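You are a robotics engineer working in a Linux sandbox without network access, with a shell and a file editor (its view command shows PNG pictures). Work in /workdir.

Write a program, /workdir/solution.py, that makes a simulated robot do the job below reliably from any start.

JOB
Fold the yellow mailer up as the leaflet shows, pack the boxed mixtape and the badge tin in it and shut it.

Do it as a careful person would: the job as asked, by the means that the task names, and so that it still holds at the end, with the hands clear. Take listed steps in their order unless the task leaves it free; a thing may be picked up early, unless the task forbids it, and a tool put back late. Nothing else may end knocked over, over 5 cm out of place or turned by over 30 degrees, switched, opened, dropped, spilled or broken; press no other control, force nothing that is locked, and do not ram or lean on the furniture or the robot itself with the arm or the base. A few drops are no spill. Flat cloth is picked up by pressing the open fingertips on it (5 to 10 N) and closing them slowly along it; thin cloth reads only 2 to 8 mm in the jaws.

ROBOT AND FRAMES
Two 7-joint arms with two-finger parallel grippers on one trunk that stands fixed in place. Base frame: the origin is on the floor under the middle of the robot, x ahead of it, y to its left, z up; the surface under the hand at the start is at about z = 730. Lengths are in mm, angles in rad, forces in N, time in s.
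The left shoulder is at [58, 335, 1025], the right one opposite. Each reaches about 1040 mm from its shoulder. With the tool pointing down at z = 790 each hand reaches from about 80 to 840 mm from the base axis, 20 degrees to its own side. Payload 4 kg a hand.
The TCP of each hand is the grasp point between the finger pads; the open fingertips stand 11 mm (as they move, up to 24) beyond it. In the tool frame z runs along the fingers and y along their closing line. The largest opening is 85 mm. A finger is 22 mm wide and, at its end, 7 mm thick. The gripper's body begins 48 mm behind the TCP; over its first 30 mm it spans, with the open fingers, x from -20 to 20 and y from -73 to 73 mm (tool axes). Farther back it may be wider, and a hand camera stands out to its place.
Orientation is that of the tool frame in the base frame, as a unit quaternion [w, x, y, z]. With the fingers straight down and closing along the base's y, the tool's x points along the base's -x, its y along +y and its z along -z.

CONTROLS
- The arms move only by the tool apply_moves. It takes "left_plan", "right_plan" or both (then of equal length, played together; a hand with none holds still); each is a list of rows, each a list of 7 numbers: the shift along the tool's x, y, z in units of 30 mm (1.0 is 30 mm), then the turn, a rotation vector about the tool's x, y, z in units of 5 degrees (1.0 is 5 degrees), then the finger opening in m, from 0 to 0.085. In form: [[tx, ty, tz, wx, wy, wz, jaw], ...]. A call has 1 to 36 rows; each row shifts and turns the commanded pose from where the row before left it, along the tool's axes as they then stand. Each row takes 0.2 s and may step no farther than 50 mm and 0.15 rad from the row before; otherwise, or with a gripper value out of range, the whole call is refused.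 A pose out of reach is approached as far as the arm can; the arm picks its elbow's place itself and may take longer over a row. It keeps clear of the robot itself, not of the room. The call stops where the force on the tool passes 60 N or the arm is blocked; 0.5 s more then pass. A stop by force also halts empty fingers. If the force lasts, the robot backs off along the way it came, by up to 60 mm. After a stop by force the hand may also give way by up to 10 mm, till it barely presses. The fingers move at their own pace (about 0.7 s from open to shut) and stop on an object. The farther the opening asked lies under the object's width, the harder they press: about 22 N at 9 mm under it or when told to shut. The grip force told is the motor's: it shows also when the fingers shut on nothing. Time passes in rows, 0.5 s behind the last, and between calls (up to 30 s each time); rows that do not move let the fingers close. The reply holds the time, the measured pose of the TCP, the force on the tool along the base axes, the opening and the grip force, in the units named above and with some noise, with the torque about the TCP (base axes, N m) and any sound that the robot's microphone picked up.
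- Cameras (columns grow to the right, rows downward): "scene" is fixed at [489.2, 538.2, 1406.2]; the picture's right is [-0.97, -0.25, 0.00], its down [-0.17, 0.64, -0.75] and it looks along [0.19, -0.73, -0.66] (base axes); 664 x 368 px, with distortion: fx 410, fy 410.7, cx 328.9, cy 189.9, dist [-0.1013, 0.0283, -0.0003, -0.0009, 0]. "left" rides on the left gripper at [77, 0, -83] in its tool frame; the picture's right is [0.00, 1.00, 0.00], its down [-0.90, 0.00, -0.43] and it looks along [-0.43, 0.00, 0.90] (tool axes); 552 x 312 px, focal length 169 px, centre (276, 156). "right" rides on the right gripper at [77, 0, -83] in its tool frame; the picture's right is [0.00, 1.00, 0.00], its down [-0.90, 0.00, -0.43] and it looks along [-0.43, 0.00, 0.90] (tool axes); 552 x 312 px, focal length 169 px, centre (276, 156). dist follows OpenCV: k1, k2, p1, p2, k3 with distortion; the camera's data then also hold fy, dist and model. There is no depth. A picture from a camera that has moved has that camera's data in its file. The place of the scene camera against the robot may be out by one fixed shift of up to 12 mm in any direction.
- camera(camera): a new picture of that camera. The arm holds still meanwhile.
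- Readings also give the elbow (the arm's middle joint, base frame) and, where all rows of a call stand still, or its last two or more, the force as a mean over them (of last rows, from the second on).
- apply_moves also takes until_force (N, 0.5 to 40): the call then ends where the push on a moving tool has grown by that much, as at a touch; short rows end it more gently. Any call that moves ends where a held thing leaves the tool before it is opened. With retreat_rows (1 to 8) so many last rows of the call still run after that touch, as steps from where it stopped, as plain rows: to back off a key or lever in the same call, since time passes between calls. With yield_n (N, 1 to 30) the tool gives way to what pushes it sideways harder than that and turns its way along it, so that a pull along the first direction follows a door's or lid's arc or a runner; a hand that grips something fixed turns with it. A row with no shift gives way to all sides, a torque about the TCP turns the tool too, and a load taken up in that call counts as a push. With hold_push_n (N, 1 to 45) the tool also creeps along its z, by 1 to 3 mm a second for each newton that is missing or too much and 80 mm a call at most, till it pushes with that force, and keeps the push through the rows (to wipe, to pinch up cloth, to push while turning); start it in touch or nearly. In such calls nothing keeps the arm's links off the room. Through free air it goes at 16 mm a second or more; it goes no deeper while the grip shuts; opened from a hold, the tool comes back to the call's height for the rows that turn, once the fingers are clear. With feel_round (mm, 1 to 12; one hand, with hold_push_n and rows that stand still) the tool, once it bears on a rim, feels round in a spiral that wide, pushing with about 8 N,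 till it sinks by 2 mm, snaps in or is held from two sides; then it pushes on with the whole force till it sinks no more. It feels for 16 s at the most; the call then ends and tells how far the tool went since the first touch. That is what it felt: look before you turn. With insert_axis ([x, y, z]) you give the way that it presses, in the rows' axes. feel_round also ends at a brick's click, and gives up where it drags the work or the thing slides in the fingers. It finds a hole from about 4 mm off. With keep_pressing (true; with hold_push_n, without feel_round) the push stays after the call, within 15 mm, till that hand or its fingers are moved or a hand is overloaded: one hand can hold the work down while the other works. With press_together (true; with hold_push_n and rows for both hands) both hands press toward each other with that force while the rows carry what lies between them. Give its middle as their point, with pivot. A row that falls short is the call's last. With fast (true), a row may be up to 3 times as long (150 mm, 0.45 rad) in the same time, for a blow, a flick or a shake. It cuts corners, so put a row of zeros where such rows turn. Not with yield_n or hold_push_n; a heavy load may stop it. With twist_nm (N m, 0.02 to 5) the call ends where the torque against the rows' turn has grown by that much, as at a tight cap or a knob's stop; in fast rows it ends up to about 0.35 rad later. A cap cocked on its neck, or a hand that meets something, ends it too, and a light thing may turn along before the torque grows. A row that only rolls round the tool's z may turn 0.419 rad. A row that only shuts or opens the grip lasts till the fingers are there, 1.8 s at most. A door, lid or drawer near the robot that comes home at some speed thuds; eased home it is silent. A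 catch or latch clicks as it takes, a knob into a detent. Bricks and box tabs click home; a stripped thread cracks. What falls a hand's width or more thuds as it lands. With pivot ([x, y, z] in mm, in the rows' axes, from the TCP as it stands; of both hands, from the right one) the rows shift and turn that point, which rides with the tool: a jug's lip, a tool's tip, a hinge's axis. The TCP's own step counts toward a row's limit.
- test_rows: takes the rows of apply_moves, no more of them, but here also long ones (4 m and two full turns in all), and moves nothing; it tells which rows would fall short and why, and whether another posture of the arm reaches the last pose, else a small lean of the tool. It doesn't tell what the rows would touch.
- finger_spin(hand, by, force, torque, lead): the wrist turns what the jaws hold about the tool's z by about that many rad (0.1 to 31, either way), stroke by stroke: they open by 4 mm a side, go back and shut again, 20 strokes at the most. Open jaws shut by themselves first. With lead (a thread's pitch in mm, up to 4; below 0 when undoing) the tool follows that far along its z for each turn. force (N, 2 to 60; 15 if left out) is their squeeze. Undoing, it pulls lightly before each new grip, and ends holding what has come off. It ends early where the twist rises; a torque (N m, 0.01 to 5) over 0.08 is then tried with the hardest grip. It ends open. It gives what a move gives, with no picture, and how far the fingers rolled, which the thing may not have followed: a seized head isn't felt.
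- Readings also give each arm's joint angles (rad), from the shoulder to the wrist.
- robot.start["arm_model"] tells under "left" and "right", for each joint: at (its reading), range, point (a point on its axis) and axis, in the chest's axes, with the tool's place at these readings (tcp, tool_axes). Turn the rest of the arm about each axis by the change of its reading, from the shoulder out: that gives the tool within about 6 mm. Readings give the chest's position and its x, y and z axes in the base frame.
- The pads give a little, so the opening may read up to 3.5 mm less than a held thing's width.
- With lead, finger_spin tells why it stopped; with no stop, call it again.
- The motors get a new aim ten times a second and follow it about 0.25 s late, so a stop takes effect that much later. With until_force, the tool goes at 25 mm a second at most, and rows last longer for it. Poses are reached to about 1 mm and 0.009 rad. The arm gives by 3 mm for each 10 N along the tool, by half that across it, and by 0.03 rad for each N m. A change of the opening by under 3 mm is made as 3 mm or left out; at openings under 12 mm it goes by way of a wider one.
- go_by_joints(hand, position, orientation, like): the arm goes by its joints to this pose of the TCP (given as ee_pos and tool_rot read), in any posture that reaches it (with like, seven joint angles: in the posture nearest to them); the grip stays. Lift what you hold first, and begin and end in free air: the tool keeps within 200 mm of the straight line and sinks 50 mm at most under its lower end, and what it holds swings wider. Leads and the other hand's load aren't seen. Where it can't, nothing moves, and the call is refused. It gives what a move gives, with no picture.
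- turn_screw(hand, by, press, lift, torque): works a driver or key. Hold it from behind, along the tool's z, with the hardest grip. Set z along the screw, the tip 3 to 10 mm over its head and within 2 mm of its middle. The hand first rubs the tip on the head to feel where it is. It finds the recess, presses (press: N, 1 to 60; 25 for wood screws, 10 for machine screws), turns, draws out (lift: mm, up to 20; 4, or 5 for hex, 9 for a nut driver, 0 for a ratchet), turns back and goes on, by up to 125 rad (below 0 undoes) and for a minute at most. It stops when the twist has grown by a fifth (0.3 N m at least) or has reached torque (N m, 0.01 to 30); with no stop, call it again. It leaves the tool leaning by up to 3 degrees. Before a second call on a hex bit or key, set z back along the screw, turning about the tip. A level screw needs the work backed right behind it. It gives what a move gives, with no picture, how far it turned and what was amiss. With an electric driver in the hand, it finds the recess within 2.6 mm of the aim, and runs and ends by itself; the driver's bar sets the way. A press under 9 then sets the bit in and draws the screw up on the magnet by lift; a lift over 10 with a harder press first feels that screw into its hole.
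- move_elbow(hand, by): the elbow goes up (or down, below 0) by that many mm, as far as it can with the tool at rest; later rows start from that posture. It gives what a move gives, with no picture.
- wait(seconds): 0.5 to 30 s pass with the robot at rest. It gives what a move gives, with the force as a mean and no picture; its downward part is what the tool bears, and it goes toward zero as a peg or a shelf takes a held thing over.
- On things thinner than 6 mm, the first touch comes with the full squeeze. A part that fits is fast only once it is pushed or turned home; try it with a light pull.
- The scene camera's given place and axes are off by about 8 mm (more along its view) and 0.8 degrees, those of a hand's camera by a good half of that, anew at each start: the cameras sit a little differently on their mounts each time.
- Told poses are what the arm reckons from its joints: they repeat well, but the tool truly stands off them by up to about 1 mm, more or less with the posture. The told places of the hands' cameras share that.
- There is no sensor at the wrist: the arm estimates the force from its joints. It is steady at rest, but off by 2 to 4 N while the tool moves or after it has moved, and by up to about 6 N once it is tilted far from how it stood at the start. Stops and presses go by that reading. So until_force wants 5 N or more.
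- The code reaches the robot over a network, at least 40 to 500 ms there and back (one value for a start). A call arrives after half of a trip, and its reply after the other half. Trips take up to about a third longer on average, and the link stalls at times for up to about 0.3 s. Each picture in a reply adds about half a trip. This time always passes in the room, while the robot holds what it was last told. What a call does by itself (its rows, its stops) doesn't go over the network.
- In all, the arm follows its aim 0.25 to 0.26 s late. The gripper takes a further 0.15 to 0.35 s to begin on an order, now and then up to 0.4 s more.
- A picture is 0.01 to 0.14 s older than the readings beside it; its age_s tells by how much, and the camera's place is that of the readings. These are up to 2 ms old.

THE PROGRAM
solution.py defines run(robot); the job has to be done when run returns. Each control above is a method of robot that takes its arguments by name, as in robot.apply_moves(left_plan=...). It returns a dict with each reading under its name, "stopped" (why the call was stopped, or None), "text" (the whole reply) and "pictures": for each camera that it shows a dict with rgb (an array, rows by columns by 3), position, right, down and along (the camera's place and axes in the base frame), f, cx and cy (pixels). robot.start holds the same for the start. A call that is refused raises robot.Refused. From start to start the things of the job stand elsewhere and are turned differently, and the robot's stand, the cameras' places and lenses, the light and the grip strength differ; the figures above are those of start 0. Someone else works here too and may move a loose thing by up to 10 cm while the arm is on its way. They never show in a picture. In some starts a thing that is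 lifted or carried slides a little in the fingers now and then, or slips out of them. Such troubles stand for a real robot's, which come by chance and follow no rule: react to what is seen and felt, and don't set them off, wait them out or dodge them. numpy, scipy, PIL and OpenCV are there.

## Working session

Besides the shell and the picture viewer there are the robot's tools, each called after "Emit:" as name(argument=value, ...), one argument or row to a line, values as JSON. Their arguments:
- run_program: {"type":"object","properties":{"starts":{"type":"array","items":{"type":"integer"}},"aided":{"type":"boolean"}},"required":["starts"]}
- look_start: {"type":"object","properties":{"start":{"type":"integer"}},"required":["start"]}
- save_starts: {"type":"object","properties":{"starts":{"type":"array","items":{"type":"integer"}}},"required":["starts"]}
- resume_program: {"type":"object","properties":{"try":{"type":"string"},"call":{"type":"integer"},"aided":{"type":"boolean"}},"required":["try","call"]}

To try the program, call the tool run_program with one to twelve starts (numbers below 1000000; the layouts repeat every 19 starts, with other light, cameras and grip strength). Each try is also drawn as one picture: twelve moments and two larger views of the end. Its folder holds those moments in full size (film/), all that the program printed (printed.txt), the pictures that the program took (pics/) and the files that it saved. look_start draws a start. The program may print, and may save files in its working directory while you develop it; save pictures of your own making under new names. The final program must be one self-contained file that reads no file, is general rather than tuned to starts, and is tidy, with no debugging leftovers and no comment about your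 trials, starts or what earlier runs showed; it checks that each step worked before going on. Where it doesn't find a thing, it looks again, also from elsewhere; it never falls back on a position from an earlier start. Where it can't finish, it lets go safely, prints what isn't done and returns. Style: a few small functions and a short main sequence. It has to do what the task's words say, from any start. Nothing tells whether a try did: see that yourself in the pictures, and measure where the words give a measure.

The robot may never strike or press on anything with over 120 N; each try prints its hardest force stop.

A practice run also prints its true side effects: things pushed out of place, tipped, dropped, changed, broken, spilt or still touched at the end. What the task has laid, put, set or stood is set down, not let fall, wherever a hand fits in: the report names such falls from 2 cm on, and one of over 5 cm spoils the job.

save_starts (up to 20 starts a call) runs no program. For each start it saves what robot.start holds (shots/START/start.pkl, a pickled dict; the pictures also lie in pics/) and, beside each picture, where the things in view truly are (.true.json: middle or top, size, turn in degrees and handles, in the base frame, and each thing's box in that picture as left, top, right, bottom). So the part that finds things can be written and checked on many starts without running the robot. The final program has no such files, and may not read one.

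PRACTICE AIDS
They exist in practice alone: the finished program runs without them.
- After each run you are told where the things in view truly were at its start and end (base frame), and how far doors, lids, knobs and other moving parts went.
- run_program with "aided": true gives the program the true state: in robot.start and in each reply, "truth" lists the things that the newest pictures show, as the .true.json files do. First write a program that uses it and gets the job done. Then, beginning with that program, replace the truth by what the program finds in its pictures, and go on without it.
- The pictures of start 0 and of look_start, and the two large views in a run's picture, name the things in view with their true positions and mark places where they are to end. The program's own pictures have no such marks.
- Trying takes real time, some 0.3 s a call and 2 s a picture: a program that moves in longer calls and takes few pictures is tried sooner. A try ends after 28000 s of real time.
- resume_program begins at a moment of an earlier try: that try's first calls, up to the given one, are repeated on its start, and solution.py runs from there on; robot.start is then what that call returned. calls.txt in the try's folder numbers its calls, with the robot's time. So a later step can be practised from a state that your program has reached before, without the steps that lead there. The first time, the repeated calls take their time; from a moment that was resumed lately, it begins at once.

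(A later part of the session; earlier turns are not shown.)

Emit:
run_program(
  starts=[220,222,301,302,303,304,305,306,307,308,309,310],
  aided=true,
)

```text
start 220: the program ran to its end; ended at 455 s after 246 calls; force stops 0; side effects: boxed mixtape was let fall 5 cm into its place; picture: runs/065_start220/film.png
truly, at the start (base frame, mm): yellow mailer middle [602.0, -96.0, 731.0], turned -81.0 degrees; boxed mixtape middle [692.0, 231.0, 764.0], turned -63.0 degrees; yellow mailer inside top [606.0, -95.0, 733.0], turned -81.0 degrees; badge tin middle [694.0, -392.0, 740.0], turned -82.0 degrees; yellow mailer right front ear middle [546.0, -229.0, 731.0], turned to -0.0 degrees (shut 90.0, open 0.0); yellow mailer right inner wall middle [630.0, -277.0, 731.0], turned to 0.0 degrees (shut 90.0, open 0.0); yellow mailer right wall top middle [626.0, -250.0, 731.0], turned to 0.0 degrees (shut 90.0, open 0.0); yellow mailer left inner wall middle [573.0, 85.0, 731.0], turned to 0.0 degrees (shut 90.0, open 0.0); yellow mailer right outer wall middle [622.0, -222.0, 731.0], turned to 0.0 degrees (shut 90.0, open 0.0); yellow mailer left wall top middle [577.0, 58.0, 731.0], turned to 0.0 degrees (shut 90.0, open 0.0); yellow mailer left outer wall middle [582.0, 31.0, 731.0], turned to 0.0 degrees (shut 90.0, open 0.0); yellow mailer left front ear middle [508.0, 13.0, 731.0], turned to -0.0 degrees (shut 90.0, open 0.0); yellow mailer left back ear middle [657.0, 37.0, 731.0], turned to 0.0 degrees (shut 90.0, open 0.0); yellow mailer right back ear middle [696.0, -205.0, 731.0], turned to 0.0 degrees (shut 90.0, open 0.0); yellow mailer front wall middle [526.0, -108.0, 731.0], turned to 0.0 degrees (shut 90.0, open 0.0); yellow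 mailer left lid wing middle [736.0, 36.0, 731.0], turned to 0.0 degrees (shut 90.0, open 0.0)
truly, at the end (base frame, mm): boxed mixtape middle [574.0, 30.0, 741.0], turned -92.0 degrees; yellow mailer right wall top middle [565.0, -106.0, 780.0], turned to 92.9 degrees (shut 90.0, open 0.0); yellow mailer right lid wing middle [563.0, -97.0, 773.0], turned to 91.3 degrees (shut 90.0, open 0.0); yellow mailer left wall top middle [591.0, 93.0, 780.0], turned to 91.8 degrees (shut 90.0, open 0.0); yellow mailer right outer wall middle [565.0, -109.0, 756.0], turned to 89.4 degrees (shut 90.0, open 0.0); yellow mailer left lid wing middle [587.0, 84.0, 773.0], turned to 91.7 degrees (shut 90.0, open 0.0); yellow mailer left outer wall middle [591.0, 96.0, 756.0], turned to 89.4 degrees (shut 90.0, open 0.0); yellow mailer lid middle [579.0, -7.0, 790.0], turned to 78.0 degrees (shut 90.0, open 0.0); yellow mailer tuck flap middle [529.0, -1.0, 779.0], turned to 98.9 degrees (shut 90.0, open 0.0); yellow mailer front wall middle [526.0, 0.0, 756.0], turned to 89.6 degrees (shut 90.0, open 0.0); yellow mailer back wall middle [630.0, -14.0, 756.0], turned to 91.1 degrees (shut 90.0, open 0.0)
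truly, parts that move: yellow mailer right front ear turns from 90 (shut) to 0 (open) degrees: -0 at the start, -63 to 164.3 on the way, 89.4 at the end; yellow mailer right inner wall turns from 90 (shut) to 0 (open) degrees: 0 at the start, 0 to 109.3 on the way, 86.2 at the end; yellow mailer right wall top turns from 90 (shut) to 0 (open) degrees: 0 at the start, 0 to 93.9 on the way, 92.9 at the end; yellow mailer left inner wall turns from 90 (shut) to 0 (open) degrees: 0 at the start, 0 to 111.6 on the way, 87.4 at the end; yellow mailer right outer wall turns from 90 (shut) to 0 (open) degrees: 0 at the start, 0 to 90.6 on the way, 89.4 at the end; yellow mailer left wall top turns from 90 (shut) to 0 (open) degrees: 0 at the start, -0.1 to 93.8 on the way, 91.8 at the end; yellow mailer left outer wall turns from 90 (shut) to 0 (open) degrees: 0 at the start, 0 to 90.6 on the way, 89.4 at the end; yellow mailer left front ear turns from 90 (shut) to 0 (open) degrees: -0 at the start, -63 to 164.3 on the way, 89.4 at the end
Stopped: could not shut lid. Not done: shut the mailer.

start 222: the program ran to its end; ended at 461 s after 232 calls; force stops 0; side effects: none; picture: runs/065_start222/film.png
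truly, at the start (base frame, mm): yellow mailer middle [624.0, -3.0, 731.0], turned -103.0 degrees; boxed mixtape middle [741.0, 224.0, 764.0], turned -82.0 degrees; yellow mailer inside top [628.0, -4.0, 733.0], turned -103.0 degrees; badge tin middle [744.0, -261.0, 740.0], turned -84.0 degrees; yellow mailer left front ear middle [577.0, 133.0, 731.0], turned to -0.0 degrees (shut 90.0, open 0.0); yellow mailer left inner wall middle [665.0, 175.0, 731.0], turned to 0.0 degrees (shut 90.0, open 0.0); yellow mailer left wall top middle [659.0, 149.0, 731.0], turned to 0.0 degrees (shut 90.0, open 0.0); yellow mailer left outer wall middle [652.0, 122.0, 731.0], turned to 0.0 degrees (shut 90.0, open 0.0); yellow mailer right inner wall middle [583.0, -182.0, 731.0], turned to 0.0 degrees (shut 90.0, open 0.0); yellow mailer right wall top middle [589.0, -155.0, 731.0], turned to 0.0 degrees (shut 90.0, open 0.0); yellow mailer right front ear middle [523.0, -106.0, 731.0], turned to -0.0 degrees (shut 90.0, open 0.0); yellow mailer front wall middle [549.0, 14.0, 731.0], turned to 0.0 degrees (shut 90.0, open 0.0); yellow mailer right outer wall middle [595.0, -128.0, 731.0], turned to 0.0 degrees (shut 90.0, open 0.0); yellow mailer left back ear middle [725.0, 100.0, 731.0], turned to 0.0 degrees (shut 90.0, open 0.0); yellow mailer right back ear middle [670.0, -139.0, 731.0], turned to 0.0 degrees (shut 90.0, open 0.0); yellow mailer right lid wing middle [749.0, -144.0, 731.0], turned to 0.0 degrees (shut 90.0, open 0.0)
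truly, at the end (base frame, mm): yellow mailer inside top [561.0, 0.0, 733.0], turned -90.0 degrees; yellow mailer left wall top middle [557.0, 100.0, 780.0], turned to 92.0 degrees (shut 90.0, open 0.0); yellow mailer right wall top middle [556.0, -100.0, 780.0], turned to 92.3 degrees (shut 90.0, open 0.0); yellow mailer left outer wall middle [557.0, 103.0, 756.0], turned to 89.4 degrees (shut 90.0, open 0.0); yellow mailer right outer wall middle [556.0, -104.0, 756.0], turned to 89.4 degrees (shut 90.0, open 0.0); yellow mailer left lid wing middle [556.0, 92.0, 761.0], turned to 88.6 degrees (shut 90.0, open 0.0); yellow mailer right lid wing middle [556.0, -92.0, 761.0], turned to 88.6 degrees (shut 90.0, open 0.0); yellow mailer right inner wall middle [556.0, -96.0, 756.0], turned to 86.9 degrees (shut 90.0, open 0.0); yellow mailer lid middle [557.0, 0.0, 779.0], turned to 90.7 degrees (shut 90.0, open 0.0); yellow mailer front wall middle [504.0, 0.0, 756.0], turned to 89.0 degrees (shut 90.0, open 0.0); yellow mailer tuck flap middle [507.0, 0.0, 755.0], turned to 88.8 degrees (shut 90.0, open 0.0); yellow mailer back wall middle [608.0, 0.0, 756.0], turned to 91.5 degrees (shut 90.0, open 0.0)
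truly, parts that move: yellow mailer left front ear turns from 90 (shut) to 0 (open) degrees: -0 at the start, -68.3 to 166.8 on the way, 89.4 at the end; yellow mailer left inner wall turns from 90 (shut) to 0 (open) degrees: 0 at the start, 0 to 110 on the way, 87.2 at the end; yellow mailer left wall top turns from 90 (shut) to 0 (open) degrees: 0 at the start, 0 to 93.8 on the way, 92 at the end; yellow mailer left outer wall turns from 90 (shut) to 0 (open) degrees: 0 at the start, 0 to 90.6 on the way, 89.4 at the end; yellow mailer right inner wall turns from 90 (shut) to 0 (open) degrees: 0 at the start, 0 to 109.5 on the way, 86.9 at the end; yellow mailer right wall top turns from 90 (shut) to 0 (open) degrees: 0 at the start, -0.1 to 93.8 on the way, 92.3 at the end; yellow mailer right front ear turns from 90 (shut) to 0 (open) degrees: -0 at the start, -68.3 to 164.5 on the way, 89.4 at the end; yellow mailer front wall turns from 90 (shut) to 0 (open) degrees: 0 at the start, -1.1 to 157.7 on the way, 89 at the end

start 301: the program ran to its end; ended at 434 s after 219 calls; force stops 0; side effects: none; picture: runs/065_start301/film.png
truly, at the start (base frame, mm): yellow mailer middle [632.0, -134.0, 731.0], turned -97.0 degrees; boxed mixtape middle [764.0, 164.0, 764.0], turned -118.0 degrees; yellow mailer inside top [636.0, -134.0, 733.0], turned -97.0 degrees; badge tin middle [759.0, -337.0, 740.0], turned -94.0 degrees
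truly, at the end (base frame, mm): yellow mailer inside top [566.0, 1.0, 733.0], turned -89.0 degrees; yellow mailer left wall top middle [559.0, 101.0, 780.0], turned to 91.8 degrees (shut 90.0, open 0.0); yellow mailer right wall top middle [564.0, -99.0, 780.0], turned to 93.1 degrees (shut 90.0, open 0.0); yellow mailer left outer wall middle [559.0, 105.0, 756.0], turned to 89.4 degrees (shut 90.0, open 0.0); yellow mailer right outer wall middle [564.0, -102.0, 756.0], turned to 89.4 degrees (shut 90.0, open 0.0); yellow mailer left lid wing middle [559.0, 93.0, 761.0], turned to 89.4 degrees (shut 90.0, open 0.0); yellow mailer right lid wing middle [564.0, -90.0, 761.0], turned to 92.4 degrees (shut 90.0, open 0.0); yellow mailer right inner wall middle [564.0, -95.0, 756.0], turned to 86.1 degrees (shut 90.0, open 0.0); yellow mailer lid middle [562.0, 1.0, 779.0], turned to 90.3 degrees (shut 90.0, open 0.0); yellow mailer tuck flap middle [512.0, 0.0, 756.0], turned to 89.2 degrees (shut 90.0, open 0.0); yellow mailer front wall middle [509.0, 0.0, 756.0], turned to 89.0 degrees (shut 90.0, open 0.0); yellow mailer back wall middle [614.0, 2.0, 756.0], turned to 91.4 degrees (shut 90.0, open 0.0)
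truly, parts that move: yellow mailer left front ear turns from 90 (shut) to 0 (open) degrees: -0 at the start, -60.7 to 164.8 on the way, 89.4 at the end; yellow mailer left inner wall turns from 90 (shut) to 0 (open) degrees: 0 at the start, 0 to 110.3 on the way, 87.4 at the end; yellow mailer left wall top turns from 90 (shut) to 0 (open) degrees: 0 at the start, -0.1 to 93.5 on the way, 91.8 at the end; yellow mailer left outer wall turns from 90 (shut) to 0 (open) degrees: 0 at the start, 0 to 90.5 on the way, 89.4 at the end; yellow mailer left back ear turns from 90 (shut) to 0 (open) degrees: 0 at the start, -47 to 161.8 on the way, 89.5 at the end; yellow mailer front wall turns from 90 (shut) to 0 (open) degrees: 0 at the start, -1.2 to 155.4 on the way, 89 at the end; yellow mailer right front ear turns from 90 (shut) to 0 (open) degrees: -0 at the start, -60.7 to 164 on the way, 89.4 at the end; yellow mailer right outer wall turns from 90 (shut) to 0 (open) degrees: 0 at the start, 0 to 90.6 on the way, 89.4 at the end

start 302: the program ran to its end; ended at 478 s after 234 calls; force stops 0; side effects: none; picture: runs/065_start302/film.png
truly, at the start (base frame, mm): yellow mailer middle [635.0, -37.0, 731.0], turned -60.0 degrees; boxed mixtape middle [747.0, 249.0, 764.0], turned -87.0 degrees; yellow mailer inside top [639.0, -35.0, 733.0], turned -60.0 degrees; badge tin middle [643.0, -361.0, 740.0], turned -83.0 degrees; yellow mailer right front ear middle [630.0, -180.0, 731.0], turned to -0.0 degrees (shut 90.0, open 0.0); yellow mailer front wall middle [569.0, -75.0, 731.0], turned to 0.0 degrees (shut 90.0, open 0.0); yellow mailer right outer wall middle [699.0, -148.0, 731.0], turned to 0.0 degrees (shut 90.0, open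 0.0); yellow mailer right wall top middle [713.0, -172.0, 731.0], turned to 0.0 degrees (shut 90.0, open 0.0); yellow mailer right inner wall middle [726.0, -196.0, 731.0], turned to 0.0 degrees (shut 90.0, open 0.0); yellow mailer left front ear middle [509.0, 32.0, 731.0], turned to -0.0 degrees (shut 90.0, open 0.0); yellow mailer right back ear middle [762.0, -105.0, 731.0], turned to 0.0 degrees (shut 90.0, open 0.0)
truly, at the end (base frame, mm): yellow mailer inside top [561.0, 1.0, 733.0], turned -90.0 degrees; yellow mailer left wall top middle [556.0, 101.0, 780.0], turned to 92.2 degrees (shut 90.0, open 0.0); yellow mailer right wall top middle [557.0, -99.0, 780.0], turned to 92.7 degrees (shut 90.0, open 0.0); yellow mailer left outer wall middle [556.0, 104.0, 756.0], turned to 89.4 degrees (shut 90.0, open 0.0); yellow mailer right outer wall middle [557.0, -103.0, 756.0], turned to 89.4 degrees (shut 90.0, open 0.0); yellow mailer left lid wing middle [556.0, 93.0, 761.0], turned to 89.0 degrees (shut 90.0, open 0.0); yellow mailer right lid wing middle [557.0, -92.0, 761.0], turned to 88.5 degrees (shut 90.0, open 0.0); yellow mailer right inner wall middle [557.0, -96.0, 756.0], turned to 86.5 degrees (shut 90.0, open 0.0); yellow mailer lid middle [557.0, 1.0, 778.0], turned to 90.9 degrees (shut 90.0, open 0.0); yellow mailer front wall middle [504.0, 0.0, 756.0], turned to 89.1 degrees (shut 90.0, open 0.0); yellow mailer back wall middle [609.0, 1.0, 756.0], turned to 91.4 degrees (shut 90.0, open 0.0)
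truly, parts that move: yellow mailer right front ear turns from 90 (shut) to 0 (open) degrees: -0 at the start, -62.2 to 166 on the way, 89.4 at the end; yellow mailer front wall turns from 90 (shut) to 0 (open) degrees: 0 at the start, -1 to 155.8 on the way, 89.1 at the end; yellow mailer right outer wall turns from 90 (shut) to 0 (open) degrees: 0 at the start, 0 to 90.6 on the way, 89.4 at the end; yellow mailer right wall top turns from 90 (shut) to 0 (open) degrees: 0 at the start, 0 to 94 on the way, 92.7 at the end; yellow mailer right inner wall turns from 90 (shut) to 0 (open) degrees: 0 at the start, 0 to 109.6 on the way, 86.5 at the end; yellow mailer left front ear turns from 90 (shut) to 0 (open) degrees: -0 at the start, -62.2 to 166.5 on the way, 89.4 at the end; yellow mailer right back ear turns from 90 (shut) to 0 (open) degrees: 0 at the start, -51.1 to 158.2 on the way, 89.5 at the end; yellow mailer left inner wall turns from 90 (shut) to 0 (open) degrees: 0 at the start, 0 to 106.8 on the way, 87 at the end

start 303: the program ran to its end; ended at 424 s after 227 calls; force stops 0; side effects: none; picture: runs/065_start303/film.png
truly, at the start (base frame, mm): yellow mailer middle [628.0, 31.0, 731.0], turned -92.0 degrees; boxed mixtape middle [604.0, 289.0, 764.0], turned -55.0 degrees; yellow mailer inside top [632.0, 31.0, 733.0], turned -92.0 degrees; badge tin middle [822.0, -286.0, 740.0], turned -93.0 degrees; yellow mailer left front ear middle [557.0, 157.0, 731.0], turned to -0.0 degrees (shut 90.0, open 0.0); yellow mailer right inner wall middle [621.0, -152.0, 731.0], turned to 0.0 degrees (shut 90.0, open 0.0); yellow mailer right front ear middle [548.0, -88.0, 731.0], turned to -0.0 degrees (shut 90.0, open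 0.0); yellow mailer right wall top middle [622.0, -124.0, 731.0], turned to 0.0 degrees (shut 90.0, open 0.0); yellow mailer left inner wall middle [635.0, 214.0, 731.0], turned to 0.0 degrees (shut 90.0, open 0.0); yellow mailer left wall top middle [634.0, 187.0, 731.0], turned to 0.0 degrees (shut 90.0, open 0.0); yellow mailer left outer wall middle [633.0, 159.0, 731.0], turned to 0.0 degrees (shut 90.0, open 0.0); yellow mailer right outer wall middle [623.0, -97.0, 731.0], turned to 0.0 degrees (shut 90.0, open 0.0); yellow mailer front wall middle [551.0, 34.0, 731.0], turned to 0.0 degrees (shut 90.0, open 0.0); yellow mailer right back ear middle [699.0, -94.0, 731.0], turned to 0.0 degrees (shut 90.0, open 0.0); yellow mailer left back ear middle [708.0, 151.0, 731.0], turned to 0.0 degrees (shut 90.0, open 0.0); yellow mailer back wall middle [705.0, 28.0, 731.0], turned to -0.0 degrees (shut 90.0, open 0.0)
truly, at the end (base frame, mm): yellow mailer inside top [566.0, -1.0, 733.0], turned -89.0 degrees; yellow mailer right wall top middle [564.0, -101.0, 780.0], turned to 92.6 degrees (shut 90.0, open 0.0); yellow mailer left wall top middle [560.0, 99.0, 780.0], turned to 91.4 degrees (shut 90.0, open 0.0); yellow mailer right outer wall middle [564.0, -105.0, 756.0], turned to 89.4 degrees (shut 90.0, open 0.0); yellow mailer left outer wall middle [560.0, 102.0, 756.0], turned to 89.4 degrees (shut 90.0, open 0.0); yellow mailer right lid wing middle [563.0, -93.0, 761.0], turned to 89.0 degrees (shut 90.0, open 0.0); yellow mailer left lid wing middle [560.0, 91.0, 761.0], turned to 89.2 degrees (shut 90.0, open 0.0); yellow mailer right inner wall middle [564.0, -97.0, 756.0], turned to 86.6 degrees (shut 90.0, open 0.0); yellow mailer lid middle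 [562.0, -1.0, 779.0], turned to 90.3 degrees (shut 90.0, open 0.0); yellow mailer tuck flap middle [512.0, -2.0, 756.0], turned to 89.2 degrees (shut 90.0, open 0.0); yellow mailer front wall middle [509.0, -2.0, 756.0], turned to 89.1 degrees (shut 90.0, open 0.0); yellow mailer back wall middle [614.0, 0.0, 756.0], turned to 91.4 degrees (shut 90.0, open 0.0)
truly, parts that move: yellow mailer left front ear turns from 90 (shut) to 0 (open) degrees: -0 at the start, -60 to 166 on the way, 89.4 at the end; yellow mailer right inner wall turns from 90 (shut) to 0 (open) degrees: 0 at the start, 0 to 107.4 on the way, 86.6 at the end; yellow mailer right front ear turns from 90 (shut) to 0 (open) degrees: -0 at the start, -60 to 162.6 on the way, 89.4 at the end; yellow mailer right wall top turns from 90 (shut) to 0 (open) degrees: 0 at the start, 0 to 94 on the way, 92.6 at the end; yellow mailer left inner wall turns from 90 (shut) to 0 (open) degrees: 0 at the start, 0 to 110.7 on the way, 87.8 at the end; yellow mailer left wall top turns from 90 (shut) to 0 (open) degrees: 0 at the start, 0 to 93.7 on the way, 91.4 at the end; yellow mailer left outer wall turns from 90 (shut) to 0 (open) degrees: 0 at the start, 0 to 90.6 on the way, 89.4 at the end; yellow mailer right outer wall turns from 90 (shut) to 0 (open) degrees: 0 at the start, 0 to 90.6 on the way, 89.4 at the end

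start 304: the program ran to its end; ended at 413 s after 216 calls; force stops 0; side effects: none; picture: runs/065_start304/film.png
truly, at the start (base frame, mm): yellow mailer middle [620.0, -14.0, 731.0], turned -109.0 degrees; boxed mixtape middle [807.0, 185.0, 764.0], turned -126.0 degrees; yellow mailer inside top [624.0, -15.0, 733.0], turned -109.0 degrees; badge tin middle [719.0, -309.0, 740.0], turned -57.0 degrees; yellow mailer left front ear middle [587.0, 127.0, 731.0], turned to -0.0 degrees (shut 90.0, open 0.0); yellow mailer left inner wall middle [678.0, 160.0, 731.0], turned to 0.0 degrees (shut 90.0, open 0.0); yellow mailer left wall top middle [670.0, 134.0, 731.0], turned to 0.0 degrees (shut 90.0, open 0.0); yellow mailer left outer wall middle [661.0, 108.0, 731.0], turned to 0.0 degrees (shut 90.0, open 0.0); yellow mailer front wall middle [547.0, 11.0, 731.0], turned to 0.0 degrees (shut 90.0, open 0.0); yellow mailer left back ear middle [731.0, 78.0, 731.0], turned to 0.0 degrees (shut 90.0, open 0.0); yellow mailer back wall middle [693.0, -38.0, 731.0], turned to -0.0 degrees (shut 90.0, open 0.0)
truly, at the end (base frame, mm): yellow mailer inside top [565.0, -1.0, 733.0], turned -89.0 degrees; yellow mailer right wall top middle [562.0, -101.0, 780.0], turned to 92.6 degrees (shut 90.0, open 0.0); yellow mailer left wall top middle [560.0, 99.0, 780.0], turned to 91.0 degrees (shut 90.0, open 0.0); yellow mailer right outer wall middle [562.0, -105.0, 756.0], turned to 89.4 degrees (shut 90.0, open 0.0); yellow mailer left outer wall middle [560.0, 102.0, 756.0], turned to 89.4 degrees (shut 90.0, open 0.0); yellow mailer right lid wing middle [561.0, -93.0, 762.0], turned to 91.7 degrees (shut 90.0, open 0.0); yellow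 mailer left lid wing middle [560.0, 91.0, 762.0], turned to 88.6 degrees (shut 90.0, open 0.0); yellow mailer right inner wall middle [562.0, -98.0, 756.0], turned to 86.6 degrees (shut 90.0, open 0.0); yellow mailer lid middle [561.0, -1.0, 779.0], turned to 89.8 degrees (shut 90.0, open 0.0); yellow mailer tuck flap middle [511.0, -2.0, 757.0], turned to 89.7 degrees (shut 90.0, open 0.0); yellow mailer front wall middle [508.0, -2.0, 756.0], turned to 89.1 degrees (shut 90.0, open 0.0); yellow mailer back wall middle [613.0, -1.0, 756.0], turned to 91.4 degrees (shut 90.0, open 0.0)
truly, parts that move: yellow mailer left front ear turns from 90 (shut) to 0 (open) degrees: -0 at the start, -63 to 165 on the way, 89.4 at the end; yellow mailer left inner wall turns from 90 (shut) to 0 (open) degrees: 0 at the start, 0 to 110.1 on the way, 88.2 at the end; yellow mailer left wall top turns from 90 (shut) to 0 (open) degrees: 0 at the start, 0 to 93 on the way, 91 at the end; yellow mailer left outer wall turns from 90 (shut) to 0 (open) degrees: 0 at the start, 0 to 90.6 on the way, 89.4 at the end; yellow mailer front wall turns from 90 (shut) to 0 (open) degrees: 0 at the start, -0.9 to 156.1 on the way, 89.1 at the end; yellow mailer left back ear turns from 90 (shut) to 0 (open) degrees: 0 at the start, -46.9 to 162.7 on the way, 89.5 at the end; yellow mailer back wall turns from 90 (shut) to 0 (open) degrees: -0 at the start, -0.4 to 152.3 on the way, 91.4 at the end; yellow mailer right front ear turns from 90 (shut) to 0 (open) degrees: -0 at the start, -63 to 165.2 on the way, 89.4 at the end

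start 305: the program ran to its end; ended at 425 s after 213 calls; force stops 0; side effects: none; picture: runs/065_start305/film.png
truly, at the start (base frame, mm): yellow mailer middle [623.0, 18.0, 731.0], turned -105.0 degrees; boxed mixtape middle [864.0, 165.0, 764.0], turned -95.0 degrees; yellow mailer inside top [627.0, 17.0, 733.0], turned -105.0 degrees; badge tin middle [657.0, -257.0, 740.0], turned -101.0 degrees; yellow mailer right inner wall middle [576.0, -159.0, 731.0], turned to 0.0 degrees (shut 90.0, open 0.0); yellow mailer right wall top middle [583.0, -132.0, 731.0], turned to 0.0 degrees (shut 90.0, open 0.0); yellow mailer right front ear middle [518.0, -81.0, 731.0], turned to -0.0 degrees (shut 90.0, open 0.0); yellow mailer right outer wall middle [590.0, -105.0, 731.0], turned to 0.0 degrees (shut 90.0, open 0.0); yellow mailer left front ear middle [581.0, 156.0, 731.0], turned to -0.0 degrees (shut 90.0, open 0.0); yellow mailer right back ear middle [664.0, -119.0, 731.0], turned to 0.0 degrees (shut 90.0, open 0.0); yellow mailer left wall top middle [663.0, 169.0, 731.0], turned to 0.0 degrees (shut 90.0, open 0.0); yellow mailer left inner wall middle [670.0, 195.0, 731.0], turned to 0.0 degrees (shut 90.0, open 0.0); yellow mailer left outer wall middle [656.0, 142.0, 731.0], turned to 0.0 degrees (shut 90.0, open 0.0); yellow mailer front wall middle [549.0, 38.0, 731.0], turned to 0.0 degrees (shut 90.0, open 0.0); yellow mailer right lid wing middle [743.0, -127.0, 731.0], turned to 0.0 degrees (shut 90.0, open 0.0); yellow mailer left back ear middle [727.0, 117.0, 731.0], turned to 0.0 degrees (shut 90.0, open 0.0)
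truly, at the end (base frame, mm): yellow mailer inside top [566.0, 0.0, 733.0], turned -89.0 degrees; yellow mailer left wall top middle [560.0, 100.0, 780.0], turned to 92.4 degrees (shut 90.0, open 0.0); yellow mailer right wall top middle [564.0, -101.0, 780.0], turned to 92.7 degrees (shut 90.0, open 0.0); yellow mailer left outer wall middle [560.0, 103.0, 756.0], turned to 89.4 degrees (shut 90.0, open 0.0); yellow mailer right outer wall middle [564.0, -104.0, 756.0], turned to 89.4 degrees (shut 90.0, open 0.0); yellow mailer left lid wing middle [560.0, 92.0, 761.0], turned to 88.7 degrees (shut 90.0, open 0.0); yellow mailer right lid wing middle [563.0, -92.0, 761.0], turned to 89.8 degrees (shut 90.0, open 0.0); yellow mailer right inner wall middle [564.0, -97.0, 756.0], turned to 86.4 degrees (shut 90.0, open 0.0); yellow mailer lid middle [562.0, 0.0, 778.0], turned to 90.8 degrees (shut 90.0, open 0.0); yellow mailer front wall middle [509.0, -1.0, 756.0], turned to 89.0 degrees (shut 90.0, open 0.0); yellow mailer tuck flap middle [512.0, -2.0, 755.0], turned to 88.7 degrees (shut 90.0, open 0.0); yellow mailer back wall middle [614.0, 1.0, 756.0], turned to 91.5 degrees (shut 90.0, open 0.0)
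truly, parts that move: yellow mailer right inner wall turns from 90 (shut) to 0 (open) degrees: 0 at the start, 0 to 109.1 on the way, 86.4 at the end; yellow mailer right wall top turns from 90 (shut) to 0 (open) degrees: 0 at the start, -0.1 to 94.2 on the way, 92.7 at the end; yellow mailer right front ear turns from 90 (shut) to 0 (open) degrees: -0 at the start, -67.2 to 163.5 on the way, 89.4 at the end; yellow mailer right outer wall turns from 90 (shut) to 0 (open) degrees: 0 at the start, 0 to 90.6 on the way, 89.4 at the end; yellow mailer left front ear turns from 90 (shut) to 0 (open) degrees: -0 at the start, -67.2 to 165.9 on the way, 89.4 at the end; yellow mailer right back ear turns from 90 (shut) to 0 (open) degrees: 0 at the start, -50.4 to 160.5 on the way, 89.5 at the end; yellow mailer left wall top turns from 90 (shut) to 0 (open) degrees: 0 at the start, 0 to 93.9 on the way, 92.4 at the end; yellow mailer left inner wall turns from 90 (shut) to 0 (open) degrees: 0 at the start, 0 to 107.3 on the way, 86.8 at the end

start 306: the program ran to its end; ended at 469 s after 227 calls; force stops 0; side effects: none; picture: runs/065_start306/film.png
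truly, at the start (base frame, mm): yellow mailer middle [594.0, -140.0, 731.0], turned -111.0 degrees; boxed mixtape middle [813.0, 123.0, 764.0], turned -87.0 degrees; yellow mailer inside top [598.0, -141.0, 733.0], turned -111.0 degrees; badge tin middle [763.0, -424.0, 740.0], turned -53.0 degrees; yellow mailer right inner wall middle [528.0, -311.0, 731.0], turned to 0.0 degrees (shut 90.0, open 0.0); yellow mailer right wall top middle [538.0, -285.0, 731.0], turned to 0.0 degrees (shut 90.0, open 0.0); yellow mailer right front ear middle [479.0, -227.0, 731.0], turned to -0.0 degrees (shut 90.0, open 0.0); yellow mailer right outer wall middle [548.0, -259.0, 731.0], turned to 0.0 degrees (shut 90.0, open 0.0); yellow mailer right back ear middle [621.0, -281.0, 731.0], turned to 0.0 degrees (shut 90.0, open 0.0); yellow mailer front wall middle [523.0, -112.0, 731.0], turned to 0.0 degrees (shut 90.0, open 0.0); yellow mailer right lid wing middle [698.0, -297.0, 731.0], turned to 0.0 degrees (shut 90.0, open 0.0)
truly, at the end (base frame, mm): yellow mailer inside top [557.0, -1.0, 733.0], turned -91.0 degrees; yellow mailer right wall top middle [552.0, -101.0, 780.0], turned to 93.0 degrees (shut 90.0, open 0.0); yellow mailer left wall top middle [554.0, 99.0, 780.0], turned to 91.9 degrees (shut 90.0, open 0.0); yellow mailer right outer wall middle [552.0, -105.0, 756.0], turned to 89.4 degrees (shut 90.0, open 0.0); yellow mailer left outer wall middle [554.0, 103.0, 756.0], turned to 89.4 degrees (shut 90.0, open 0.0); yellow mailer right lid wing middle [552.0, -93.0, 761.0], turned to 90.8 degrees (shut 90.0, open 0.0); yellow mailer right inner wall middle [552.0, -97.0, 756.0], turned to 86.1 degrees (shut 90.0, open 0.0); yellow mailer left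 lid wing middle [553.0, 90.0, 761.0], turned to 91.7 degrees (shut 90.0, open 0.0); yellow mailer lid middle [553.0, -1.0, 779.0], turned to 90.5 degrees (shut 90.0, open 0.0); yellow mailer tuck flap middle [503.0, -1.0, 756.0], turned to 89.0 degrees (shut 90.0, open 0.0); yellow mailer front wall middle [500.0, 0.0, 756.0], turned to 89.0 degrees (shut 90.0, open 0.0); yellow mailer back wall middle [605.0, -2.0, 756.0], turned to 91.4 degrees (shut 90.0, open 0.0)
truly, parts that move: yellow mailer right inner wall turns from 90 (shut) to 0 (open) degrees: 0 at the start, 0 to 109.9 on the way, 86.1 at the end; yellow mailer right wall top turns from 90 (shut) to 0 (open) degrees: 0 at the start, -0.1 to 95.1 on the way, 93 at the end; yellow mailer right front ear turns from 90 (shut) to 0 (open) degrees: -0 at the start, -66.7 to 166.5 on the way, 89.4 at the end; yellow mailer right outer wall turns from 90 (shut) to 0 (open) degrees: 0 at the start, 0 to 90.6 on the way, 89.4 at the end; yellow mailer right back ear turns from 90 (shut) to 0 (open) degrees: 0 at the start, -51.2 to 160.3 on the way, 89.5 at the end; yellow mailer front wall turns from 90 (shut) to 0 (open) degrees: 0 at the start, -0.9 to 157.2 on the way, 89 at the end; yellow mailer right lid wing turns from 90 (shut) to 0 (open) degrees: 0 at the start, -0.5 to 172 on the way, 90.8 at the end; yellow mailer left front ear turns from 90 (shut) to 0 (open) degrees: -0 at the start, -66.7 to 166.7 on the way, 89.4 at the end

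start 307: the program ran to its end; ended at 456 s after 214 calls; force stops 0; side effects: none; picture: runs/065_start307/film.png
truly, at the start (base frame, mm): yellow mailer middle [634.0, 3.0, 731.0], turned -110.0 degrees; boxed mixtape middle [691.0, 276.0, 764.0], turned -58.0 degrees; yellow mailer inside top [638.0, 2.0, 733.0], turned -110.0 degrees; badge tin middle [747.0, -341.0, 740.0], turned -85.0 degrees; yellow mailer left front ear middle [605.0, 144.0, 731.0], turned to -0.0 degrees (shut 90.0, open 0.0); yellow mailer left inner wall middle [697.0, 176.0, 731.0], turned to 0.0 degrees (shut 90.0, open 0.0); yellow mailer left wall top middle [687.0, 150.0, 731.0], turned to 0.0 degrees (shut 90.0, open 0.0); yellow mailer left outer wall middle [678.0, 124.0, 731.0], turned to 0.0 degrees (shut 90.0, open 0.0); yellow mailer front wall middle [562.0, 29.0, 731.0], turned to 0.0 degrees (shut 90.0, open 0.0); yellow mailer left back ear middle [747.0, 93.0, 731.0], turned to 0.0 degrees (shut 90.0, open 0.0); yellow mailer right front ear middle [521.0, -86.0, 731.0], turned to -0.0 degrees (shut 90.0, open 0.0)
truly, at the end (base frame, mm): yellow mailer inside top [562.0, -2.0, 733.0], turned -90.0 degrees; yellow mailer right wall top middle [558.0, -102.0, 780.0], turned to 92.9 degrees (shut 90.0, open 0.0); yellow mailer left wall top middle [557.0, 98.0, 780.0], turned to 91.3 degrees (shut 90.0, open 0.0); yellow mailer right outer wall middle [558.0, -106.0, 756.0], turned to 89.4 degrees (shut 90.0, open 0.0); yellow mailer left outer wall middle [557.0, 101.0, 756.0], turned to 89.4 degrees (shut 90.0, open 0.0); yellow mailer right lid wing middle [557.0, -94.0, 761.0], turned to 91.2 degrees (shut 90.0, open 0.0); yellow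 mailer right inner wall middle [558.0, -99.0, 756.0], turned to 86.2 degrees (shut 90.0, open 0.0); yellow mailer left lid wing middle [557.0, 89.0, 761.0], turned to 91.7 degrees (shut 90.0, open 0.0); yellow mailer left inner wall middle [557.0, 94.0, 756.0], turned to 87.9 degrees (shut 90.0, open 0.0); yellow mailer lid middle [558.0, -2.0, 779.0], turned to 90.3 degrees (shut 90.0, open 0.0); yellow mailer tuck flap middle [508.0, -2.0, 756.0], turned to 89.2 degrees (shut 90.0, open 0.0); yellow mailer front wall middle [505.0, -2.0, 756.0], turned to 89.0 degrees (shut 90.0, open 0.0); yellow mailer back wall middle [609.0, -2.0, 756.0], turned to 91.5 degrees (shut 90.0, open 0.0)
truly, parts that move: yellow mailer left front ear turns from 90 (shut) to 0 (open) degrees: -0 at the start, -68.9 to 165.2 on the way, 89.4 at the end; yellow mailer left inner wall turns from 90 (shut) to 0 (open) degrees: 0 at the start, 0 to 109.5 on the way, 87.9 at the end; yellow mailer left wall top turns from 90 (shut) to 0 (open) degrees: 0 at the start, 0 to 93.6 on the way, 91.3 at the end; yellow mailer left outer wall turns from 90 (shut) to 0 (open) degrees: 0 at the start, 0 to 90.6 on the way, 89.4 at the end; yellow mailer front wall turns from 90 (shut) to 0 (open) degrees: 0 at the start, -1 to 157.8 on the way, 89 at the end; yellow mailer left back ear turns from 90 (shut) to 0 (open) degrees: 0 at the start, -46.5 to 163.7 on the way, 89.5 at the end; yellow mailer right front ear turns from 90 (shut) to 0 (open) degrees: -0 at the start, -68.9 to 166.5 on the way, 89.4 at the end; yellow mailer back wall turns from 90 (shut) to 0 (open) degrees: -0 at the start, -0.5 to 152.3 on the way, 91.5 at the end

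start 308: the program ran to its end; ended at 483 s after 240 calls; force stops 0; side effects: order tape was dropped, not set down; boxed mixtape was let fall 5 cm into its place; picture: runs/065_start308/film.png
truly, at the start (base frame, mm): yellow mailer middle [619.0, -1.0, 731.0], turned -93.0 degrees; boxed mixtape middle [876.0, 204.0, 764.0], turned -106.0 degrees; yellow mailer inside top [623.0, -1.0, 733.0], turned -93.0 degrees; badge tin middle [735.0, -231.0, 740.0], turned -75.0 degrees; yellow mailer left front ear middle [549.0, 125.0, 731.0], turned to -0.0 degrees (shut 90.0, open 0.0); yellow mailer left inner wall middle [627.0, 182.0, 731.0], turned to 0.0 degrees (shut 90.0, open 0.0); yellow mailer left wall top middle [626.0, 155.0, 731.0], turned to 0.0 degrees (shut 90.0, open 0.0); yellow mailer left outer wall middle [624.0, 127.0, 731.0], turned to 0.0 degrees (shut 90.0, open 0.0); yellow mailer right front ear middle [538.0, -120.0, 731.0], turned to -0.0 degrees (shut 90.0, open 0.0); yellow mailer right inner wall middle [610.0, -184.0, 731.0], turned to 0.0 degrees (shut 90.0, open 0.0); yellow mailer front wall middle [542.0, 2.0, 731.0], turned to 0.0 degrees (shut 90.0, open 0.0); yellow mailer right wall top middle [612.0, -157.0, 731.0], turned to 0.0 degrees (shut 90.0, open 0.0); yellow mailer left back ear middle [700.0, 118.0, 731.0], turned to 0.0 degrees (shut 90.0, open 0.0); yellow mailer right outer wall middle [613.0, -129.0, 731.0], turned to 0.0 degrees (shut 90.0, open 0.0); yellow mailer right back ear middle [689.0, -127.0, 731.0], turned to 0.0 degrees (shut 90.0, open 0.0); yellow mailer back wall middle [696.0, -5.0, 731.0], turned to -0.0 degrees (shut 90.0, open 0.0)
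truly, at the end (base frame, mm): yellow mailer right wall top middle [563.0, -104.0, 780.0], turned to 93.2 degrees (shut 90.0, open 0.0); yellow mailer left wall top middle [575.0, 97.0, 780.0], turned to 92.3 degrees (shut 90.0, open 0.0); yellow mailer right lid wing middle [561.0, -95.0, 773.0], turned to 91.4 degrees (shut 90.0, open 0.0); yellow mailer left lid wing middle [571.0, 89.0, 773.0], turned to 90.0 degrees (shut 90.0, open 0.0); yellow mailer right outer wall middle [563.0, -107.0, 756.0], turned to 89.4 degrees (shut 90.0, open 0.0); yellow mailer left outer wall middle [575.0, 100.0, 756.0], turned to 89.4 degrees (shut 90.0, open 0.0); yellow mailer lid middle [570.0, -4.0, 790.0], turned to 77.4 degrees (shut 90.0, open 0.0); yellow mailer tuck flap middle [520.0, -1.0, 779.0], turned to 99.5 degrees (shut 90.0, open 0.0); yellow mailer front wall middle [517.0, 0.0, 756.0], turned to 89.6 degrees (shut 90.0, open 0.0); yellow mailer back wall middle [621.0, -6.0, 756.0], turned to 91.5 degrees (shut 90.0, open 0.0)
truly, parts that move: yellow mailer left front ear turns from 90 (shut) to 0 (open) degrees: -0 at the start, -67.5 to 168.7 on the way, 89.4 at the end; yellow mailer left inner wall turns from 90 (shut) to 0 (open) degrees: 0 at the start, 0 to 109.6 on the way, 86.9 at the end; yellow mailer left wall top turns from 90 (shut) to 0 (open) degrees: 0 at the start, 0 to 93.8 on the way, 92.3 at the end; yellow mailer left outer wall turns from 90 (shut) to 0 (open) degrees: 0 at the start, 0 to 90.6 on the way, 89.4 at the end; yellow mailer right front ear turns from 90 (shut) to 0 (open) degrees: -0 at the start, -67.5 to 163.1 on the way, 89.4 at the end; yellow mailer right inner wall turns from 90 (shut) to 0 (open) degrees: 0 at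 the start, 0 to 108.7 on the way, 86 at the end; yellow mailer front wall turns from 90 (shut) to 0 (open) degrees: 0 at the start, -0.8 to 157.5 on the way, 89.6 at the end; yellow mailer right wall top turns from 90 (shut) to 0 (open) degrees: 0 at the start, -0.1 to 94.1 on the way, 93.2 at the end
Stopped: could not shut lid. Not done: shut the mailer.

start 309: the program ran to its end; ended at 497 s after 227 calls; force stops 0; side effects: none; picture: runs/065_start309/film.png
truly, at the start (base frame, mm): yellow mailer middle [609.0, -90.0, 731.0], turned -86.0 degrees; boxed mixtape middle [705.0, 257.0, 764.0], turned -105.0 degrees; yellow mailer inside top [613.0, -90.0, 733.0], turned -86.0 degrees; badge tin middle [773.0, -296.0, 740.0], turned -113.0 degrees; yellow mailer right front ear middle [543.0, -218.0, 731.0], turned to -0.0 degrees (shut 90.0, open 0.0); yellow mailer right wall top middle [620.0, -246.0, 731.0], turned to 0.0 degrees (shut 90.0, open 0.0); yellow mailer right outer wall middle [618.0, -218.0, 731.0], turned to 0.0 degrees (shut 90.0, open 0.0); yellow mailer right inner wall middle [622.0, -273.0, 731.0], turned to 0.0 degrees (shut 90.0, open 0.0); yellow mailer front wall middle [533.0, -96.0, 731.0], turned to 0.0 degrees (shut 90.0, open 0.0); yellow mailer right back ear middle [694.0, -207.0, 731.0], turned to 0.0 degrees (shut 90.0, open 0.0); yellow mailer back wall middle [686.0, -85.0, 731.0], turned to -0.0 degrees (shut 90.0, open 0.0); yellow mailer left front ear middle [525.0, 27.0, 731.0], turned to -0.0 degrees (shut 90.0, open 0.0); yellow mailer right lid wing middle [770.0, -189.0, 731.0], turned to 0.0 degrees (shut 90.0, open 0.0); yellow mailer left outer wall middle [600.0, 38.0, 731.0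], turned to 0.0 degrees (shut 90.0, open 0.0); yellow mailer lid middle [762.0, -79.0, 731.0], turned to -0.0 degrees (shut 90.0, open 0.0)
truly, at the end (base frame, mm): yellow mailer inside top [565.0, 0.0, 733.0], turned -92.0 degrees; yellow mailer right wall top middle [558.0, -100.0, 780.0], turned to 92.6 degrees (shut 90.0, open 0.0); yellow mailer left wall top middle [564.0, 101.0, 780.0], turned to 92.3 degrees (shut 90.0, open 0.0); yellow mailer right outer wall middle [558.0, -103.0, 756.0], turned to 89.4 degrees (shut 90.0, open 0.0); yellow mailer left outer wall middle [564.0, 104.0, 756.0], turned to 89.4 degrees (shut 90.0, open 0.0); yellow mailer right lid wing middle [558.0, -91.0, 761.0], turned to 91.4 degrees (shut 90.0, open 0.0); yellow mailer left lid wing middle [563.0, 93.0, 761.0], turned to 89.2 degrees (shut 90.0, open 0.0); yellow mailer right inner wall middle [558.0, -96.0, 756.0], turned to 86.5 degrees (shut 90.0, open 0.0); yellow mailer lid middle [561.0, 0.0, 779.0], turned to 90.6 degrees (shut 90.0, open 0.0); yellow mailer front wall middle [508.0, 2.0, 756.0], turned to 89.1 degrees (shut 90.0, open 0.0); yellow mailer tuck flap middle [511.0, 2.0, 756.0], turned to 88.9 degrees (shut 90.0, open 0.0); yellow mailer back wall middle [613.0, -1.0, 756.0], turned to 91.4 degrees (shut 90.0, open 0.0)
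truly, parts that move: yellow mailer right front ear turns from 90 (shut) to 0 (open) degrees: -0 at the start, -68.2 to 166 on the way, 89.4 at the end; yellow mailer right wall top turns from 90 (shut) to 0 (open) degrees: 0 at the start, -0.1 to 94.1 on the way, 92.6 at the end; yellow mailer right outer wall turns from 90 (shut) to 0 (open) degrees: 0 at the start, 0 to 90.6 on the way, 89.4 at the end; yellow mailer right inner wall turns from 90 (shut) to 0 (open) degrees: 0 at the start, 0 to 109.6 on the way, 86.5 at the end; yellow mailer front wall turns from 90 (shut) to 0 (open) degrees: 0 at the start, -0.8 to 157.6 on the way, 89.1 at the end; yellow mailer right back ear turns from 90 (shut) to 0 (open) degrees: 0 at the start, -51.7 to 162.3 on the way, 89.5 at the end; yellow mailer back wall turns from 90 (shut) to 0 (open) degrees: -0 at the start, -0.4 to 152.6 on the way, 91.4 at the end; yellow mailer left front ear turns from 90 (shut) to 0 (open) degrees: -0 at the start, -68.2 to 167 on the way, 89.4 at the end

start 310: the program ran to its end; ended at 462 s after 226 calls; force stops 0; side effects: none; picture: runs/065_start310/film.png
truly, at the start (base frame, mm): yellow mailer middle [587.0, 86.0, 731.0], turned -81.0 degrees; boxed mixtape middle [788.0, 279.0, 764.0], turned -55.0 degrees; yellow mailer inside top [591.0, 87.0, 733.0], turned -81.0 degrees; badge tin middle [688.0, -223.0, 740.0], turned -74.0 degrees; yellow mailer left front ear middle [493.0, 195.0, 731.0], turned to -0.0 degrees (shut 90.0, open 0.0); yellow mailer left wall top middle [563.0, 240.0, 731.0], turned to 0.0 degrees (shut 90.0, open 0.0); yellow mailer left outer wall middle [567.0, 213.0, 731.0], turned to 0.0 degrees (shut 90.0, open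 0.0); yellow mailer left inner wall middle [559.0, 267.0, 731.0], turned to 0.0 degrees (shut 90.0, open 0.0); yellow mailer right front ear middle [531.0, -47.0, 731.0], turned to -0.0 degrees (shut 90.0, open 0.0); yellow mailer right inner wall middle [615.0, -95.0, 731.0], turned to 0.0 degrees (shut 90.0, open 0.0); yellow mailer right wall top middle [611.0, -68.0, 731.0], turned to 0.0 degrees (shut 90.0, open 0.0); yellow mailer right outer wall middle [607.0, -40.0, 731.0], turned to 0.0 degrees (shut 90.0, open 0.0); yellow mailer left back ear middle [643.0, 219.0, 731.0], turned to 0.0 degrees (shut 90.0, open 0.0); yellow mailer front wall middle [511.0, 74.0, 731.0], turned to 0.0 degrees (shut 90.0, open 0.0); yellow mailer right back ear middle [681.0, -23.0, 731.0], turned to 0.0 degrees (shut 90.0, open 0.0); yellow mailer back wall middle [663.0, 98.0, 731.0], turned to -0.0 degrees (shut 90.0, open 0.0)
truly, at the end (base frame, mm): yellow mailer inside top [563.0, -1.0, 733.0], turned -90.0 degrees; yellow mailer right wall top middle [558.0, -101.0, 780.0], turned to 92.6 degrees (shut 90.0, open 0.0); yellow mailer left wall top middle [560.0, 99.0, 780.0], turned to 91.7 degrees (shut 90.0, open 0.0); yellow mailer right outer wall middle [558.0, -104.0, 756.0], turned to 89.4 degrees (shut 90.0, open 0.0); yellow mailer left outer wall middle [560.0, 103.0, 756.0], turned to 89.4 degrees (shut 90.0, open 0.0); yellow mailer right lid wing middle [558.0, -93.0, 761.0], turned to 89.3 degrees (shut 90.0, open 0.0); yellow mailer left lid wing middle [559.0, 91.0, 761.0], turned to 88.8 degrees (shut 90.0, open 0.0); yellow mailer right inner wall middle [559.0, -97.0, 756.0], turned to 86.6 degrees (shut 90.0, open 0.0); yellow mailer lid middle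 [559.0, -1.0, 779.0], turned to 90.2 degrees (shut 90.0, open 0.0); yellow mailer tuck flap middle [509.0, -1.0, 756.0], turned to 89.3 degrees (shut 90.0, open 0.0); yellow mailer front wall middle [506.0, -1.0, 756.0], turned to 89.0 degrees (shut 90.0, open 0.0); yellow mailer back wall middle [611.0, -1.0, 756.0], turned to 91.5 degrees (shut 90.0, open 0.0)
truly, parts that move: yellow mailer left front ear turns from 90 (shut) to 0 (open) degrees: -0 at the start, -64.6 to 166.4 on the way, 89.4 at the end; yellow mailer left wall top turns from 90 (shut) to 0 (open) degrees: 0 at the start, 0 to 93.7 on the way, 91.7 at the end; yellow mailer left outer wall turns from 90 (shut) to 0 (open) degrees: 0 at the start, 0 to 90.6 on the way, 89.4 at the end; yellow mailer left inner wall turns from 90 (shut) to 0 (open) degrees: 0 at the start, 0 to 109.2 on the way, 87.5 at the end; yellow mailer right front ear turns from 90 (shut) to 0 (open) degrees: -0 at the start, -64.6 to 164.6 on the way, 89.4 at the end; yellow mailer right inner wall turns from 90 (shut) to 0 (open) degrees: 0 at the start, 0 to 109.1 on the way, 86.6 at the end; yellow mailer right wall top turns from 90 (shut) to 0 (open) degrees: 0 at the start, -0.1 to 94.1 on the way, 92.6 at the end; yellow mailer right outer wall turns from 90 (shut) to 0 (open) degrees: 0 at the start, 0 to 90.6 on the way, 89.4 at the end
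```

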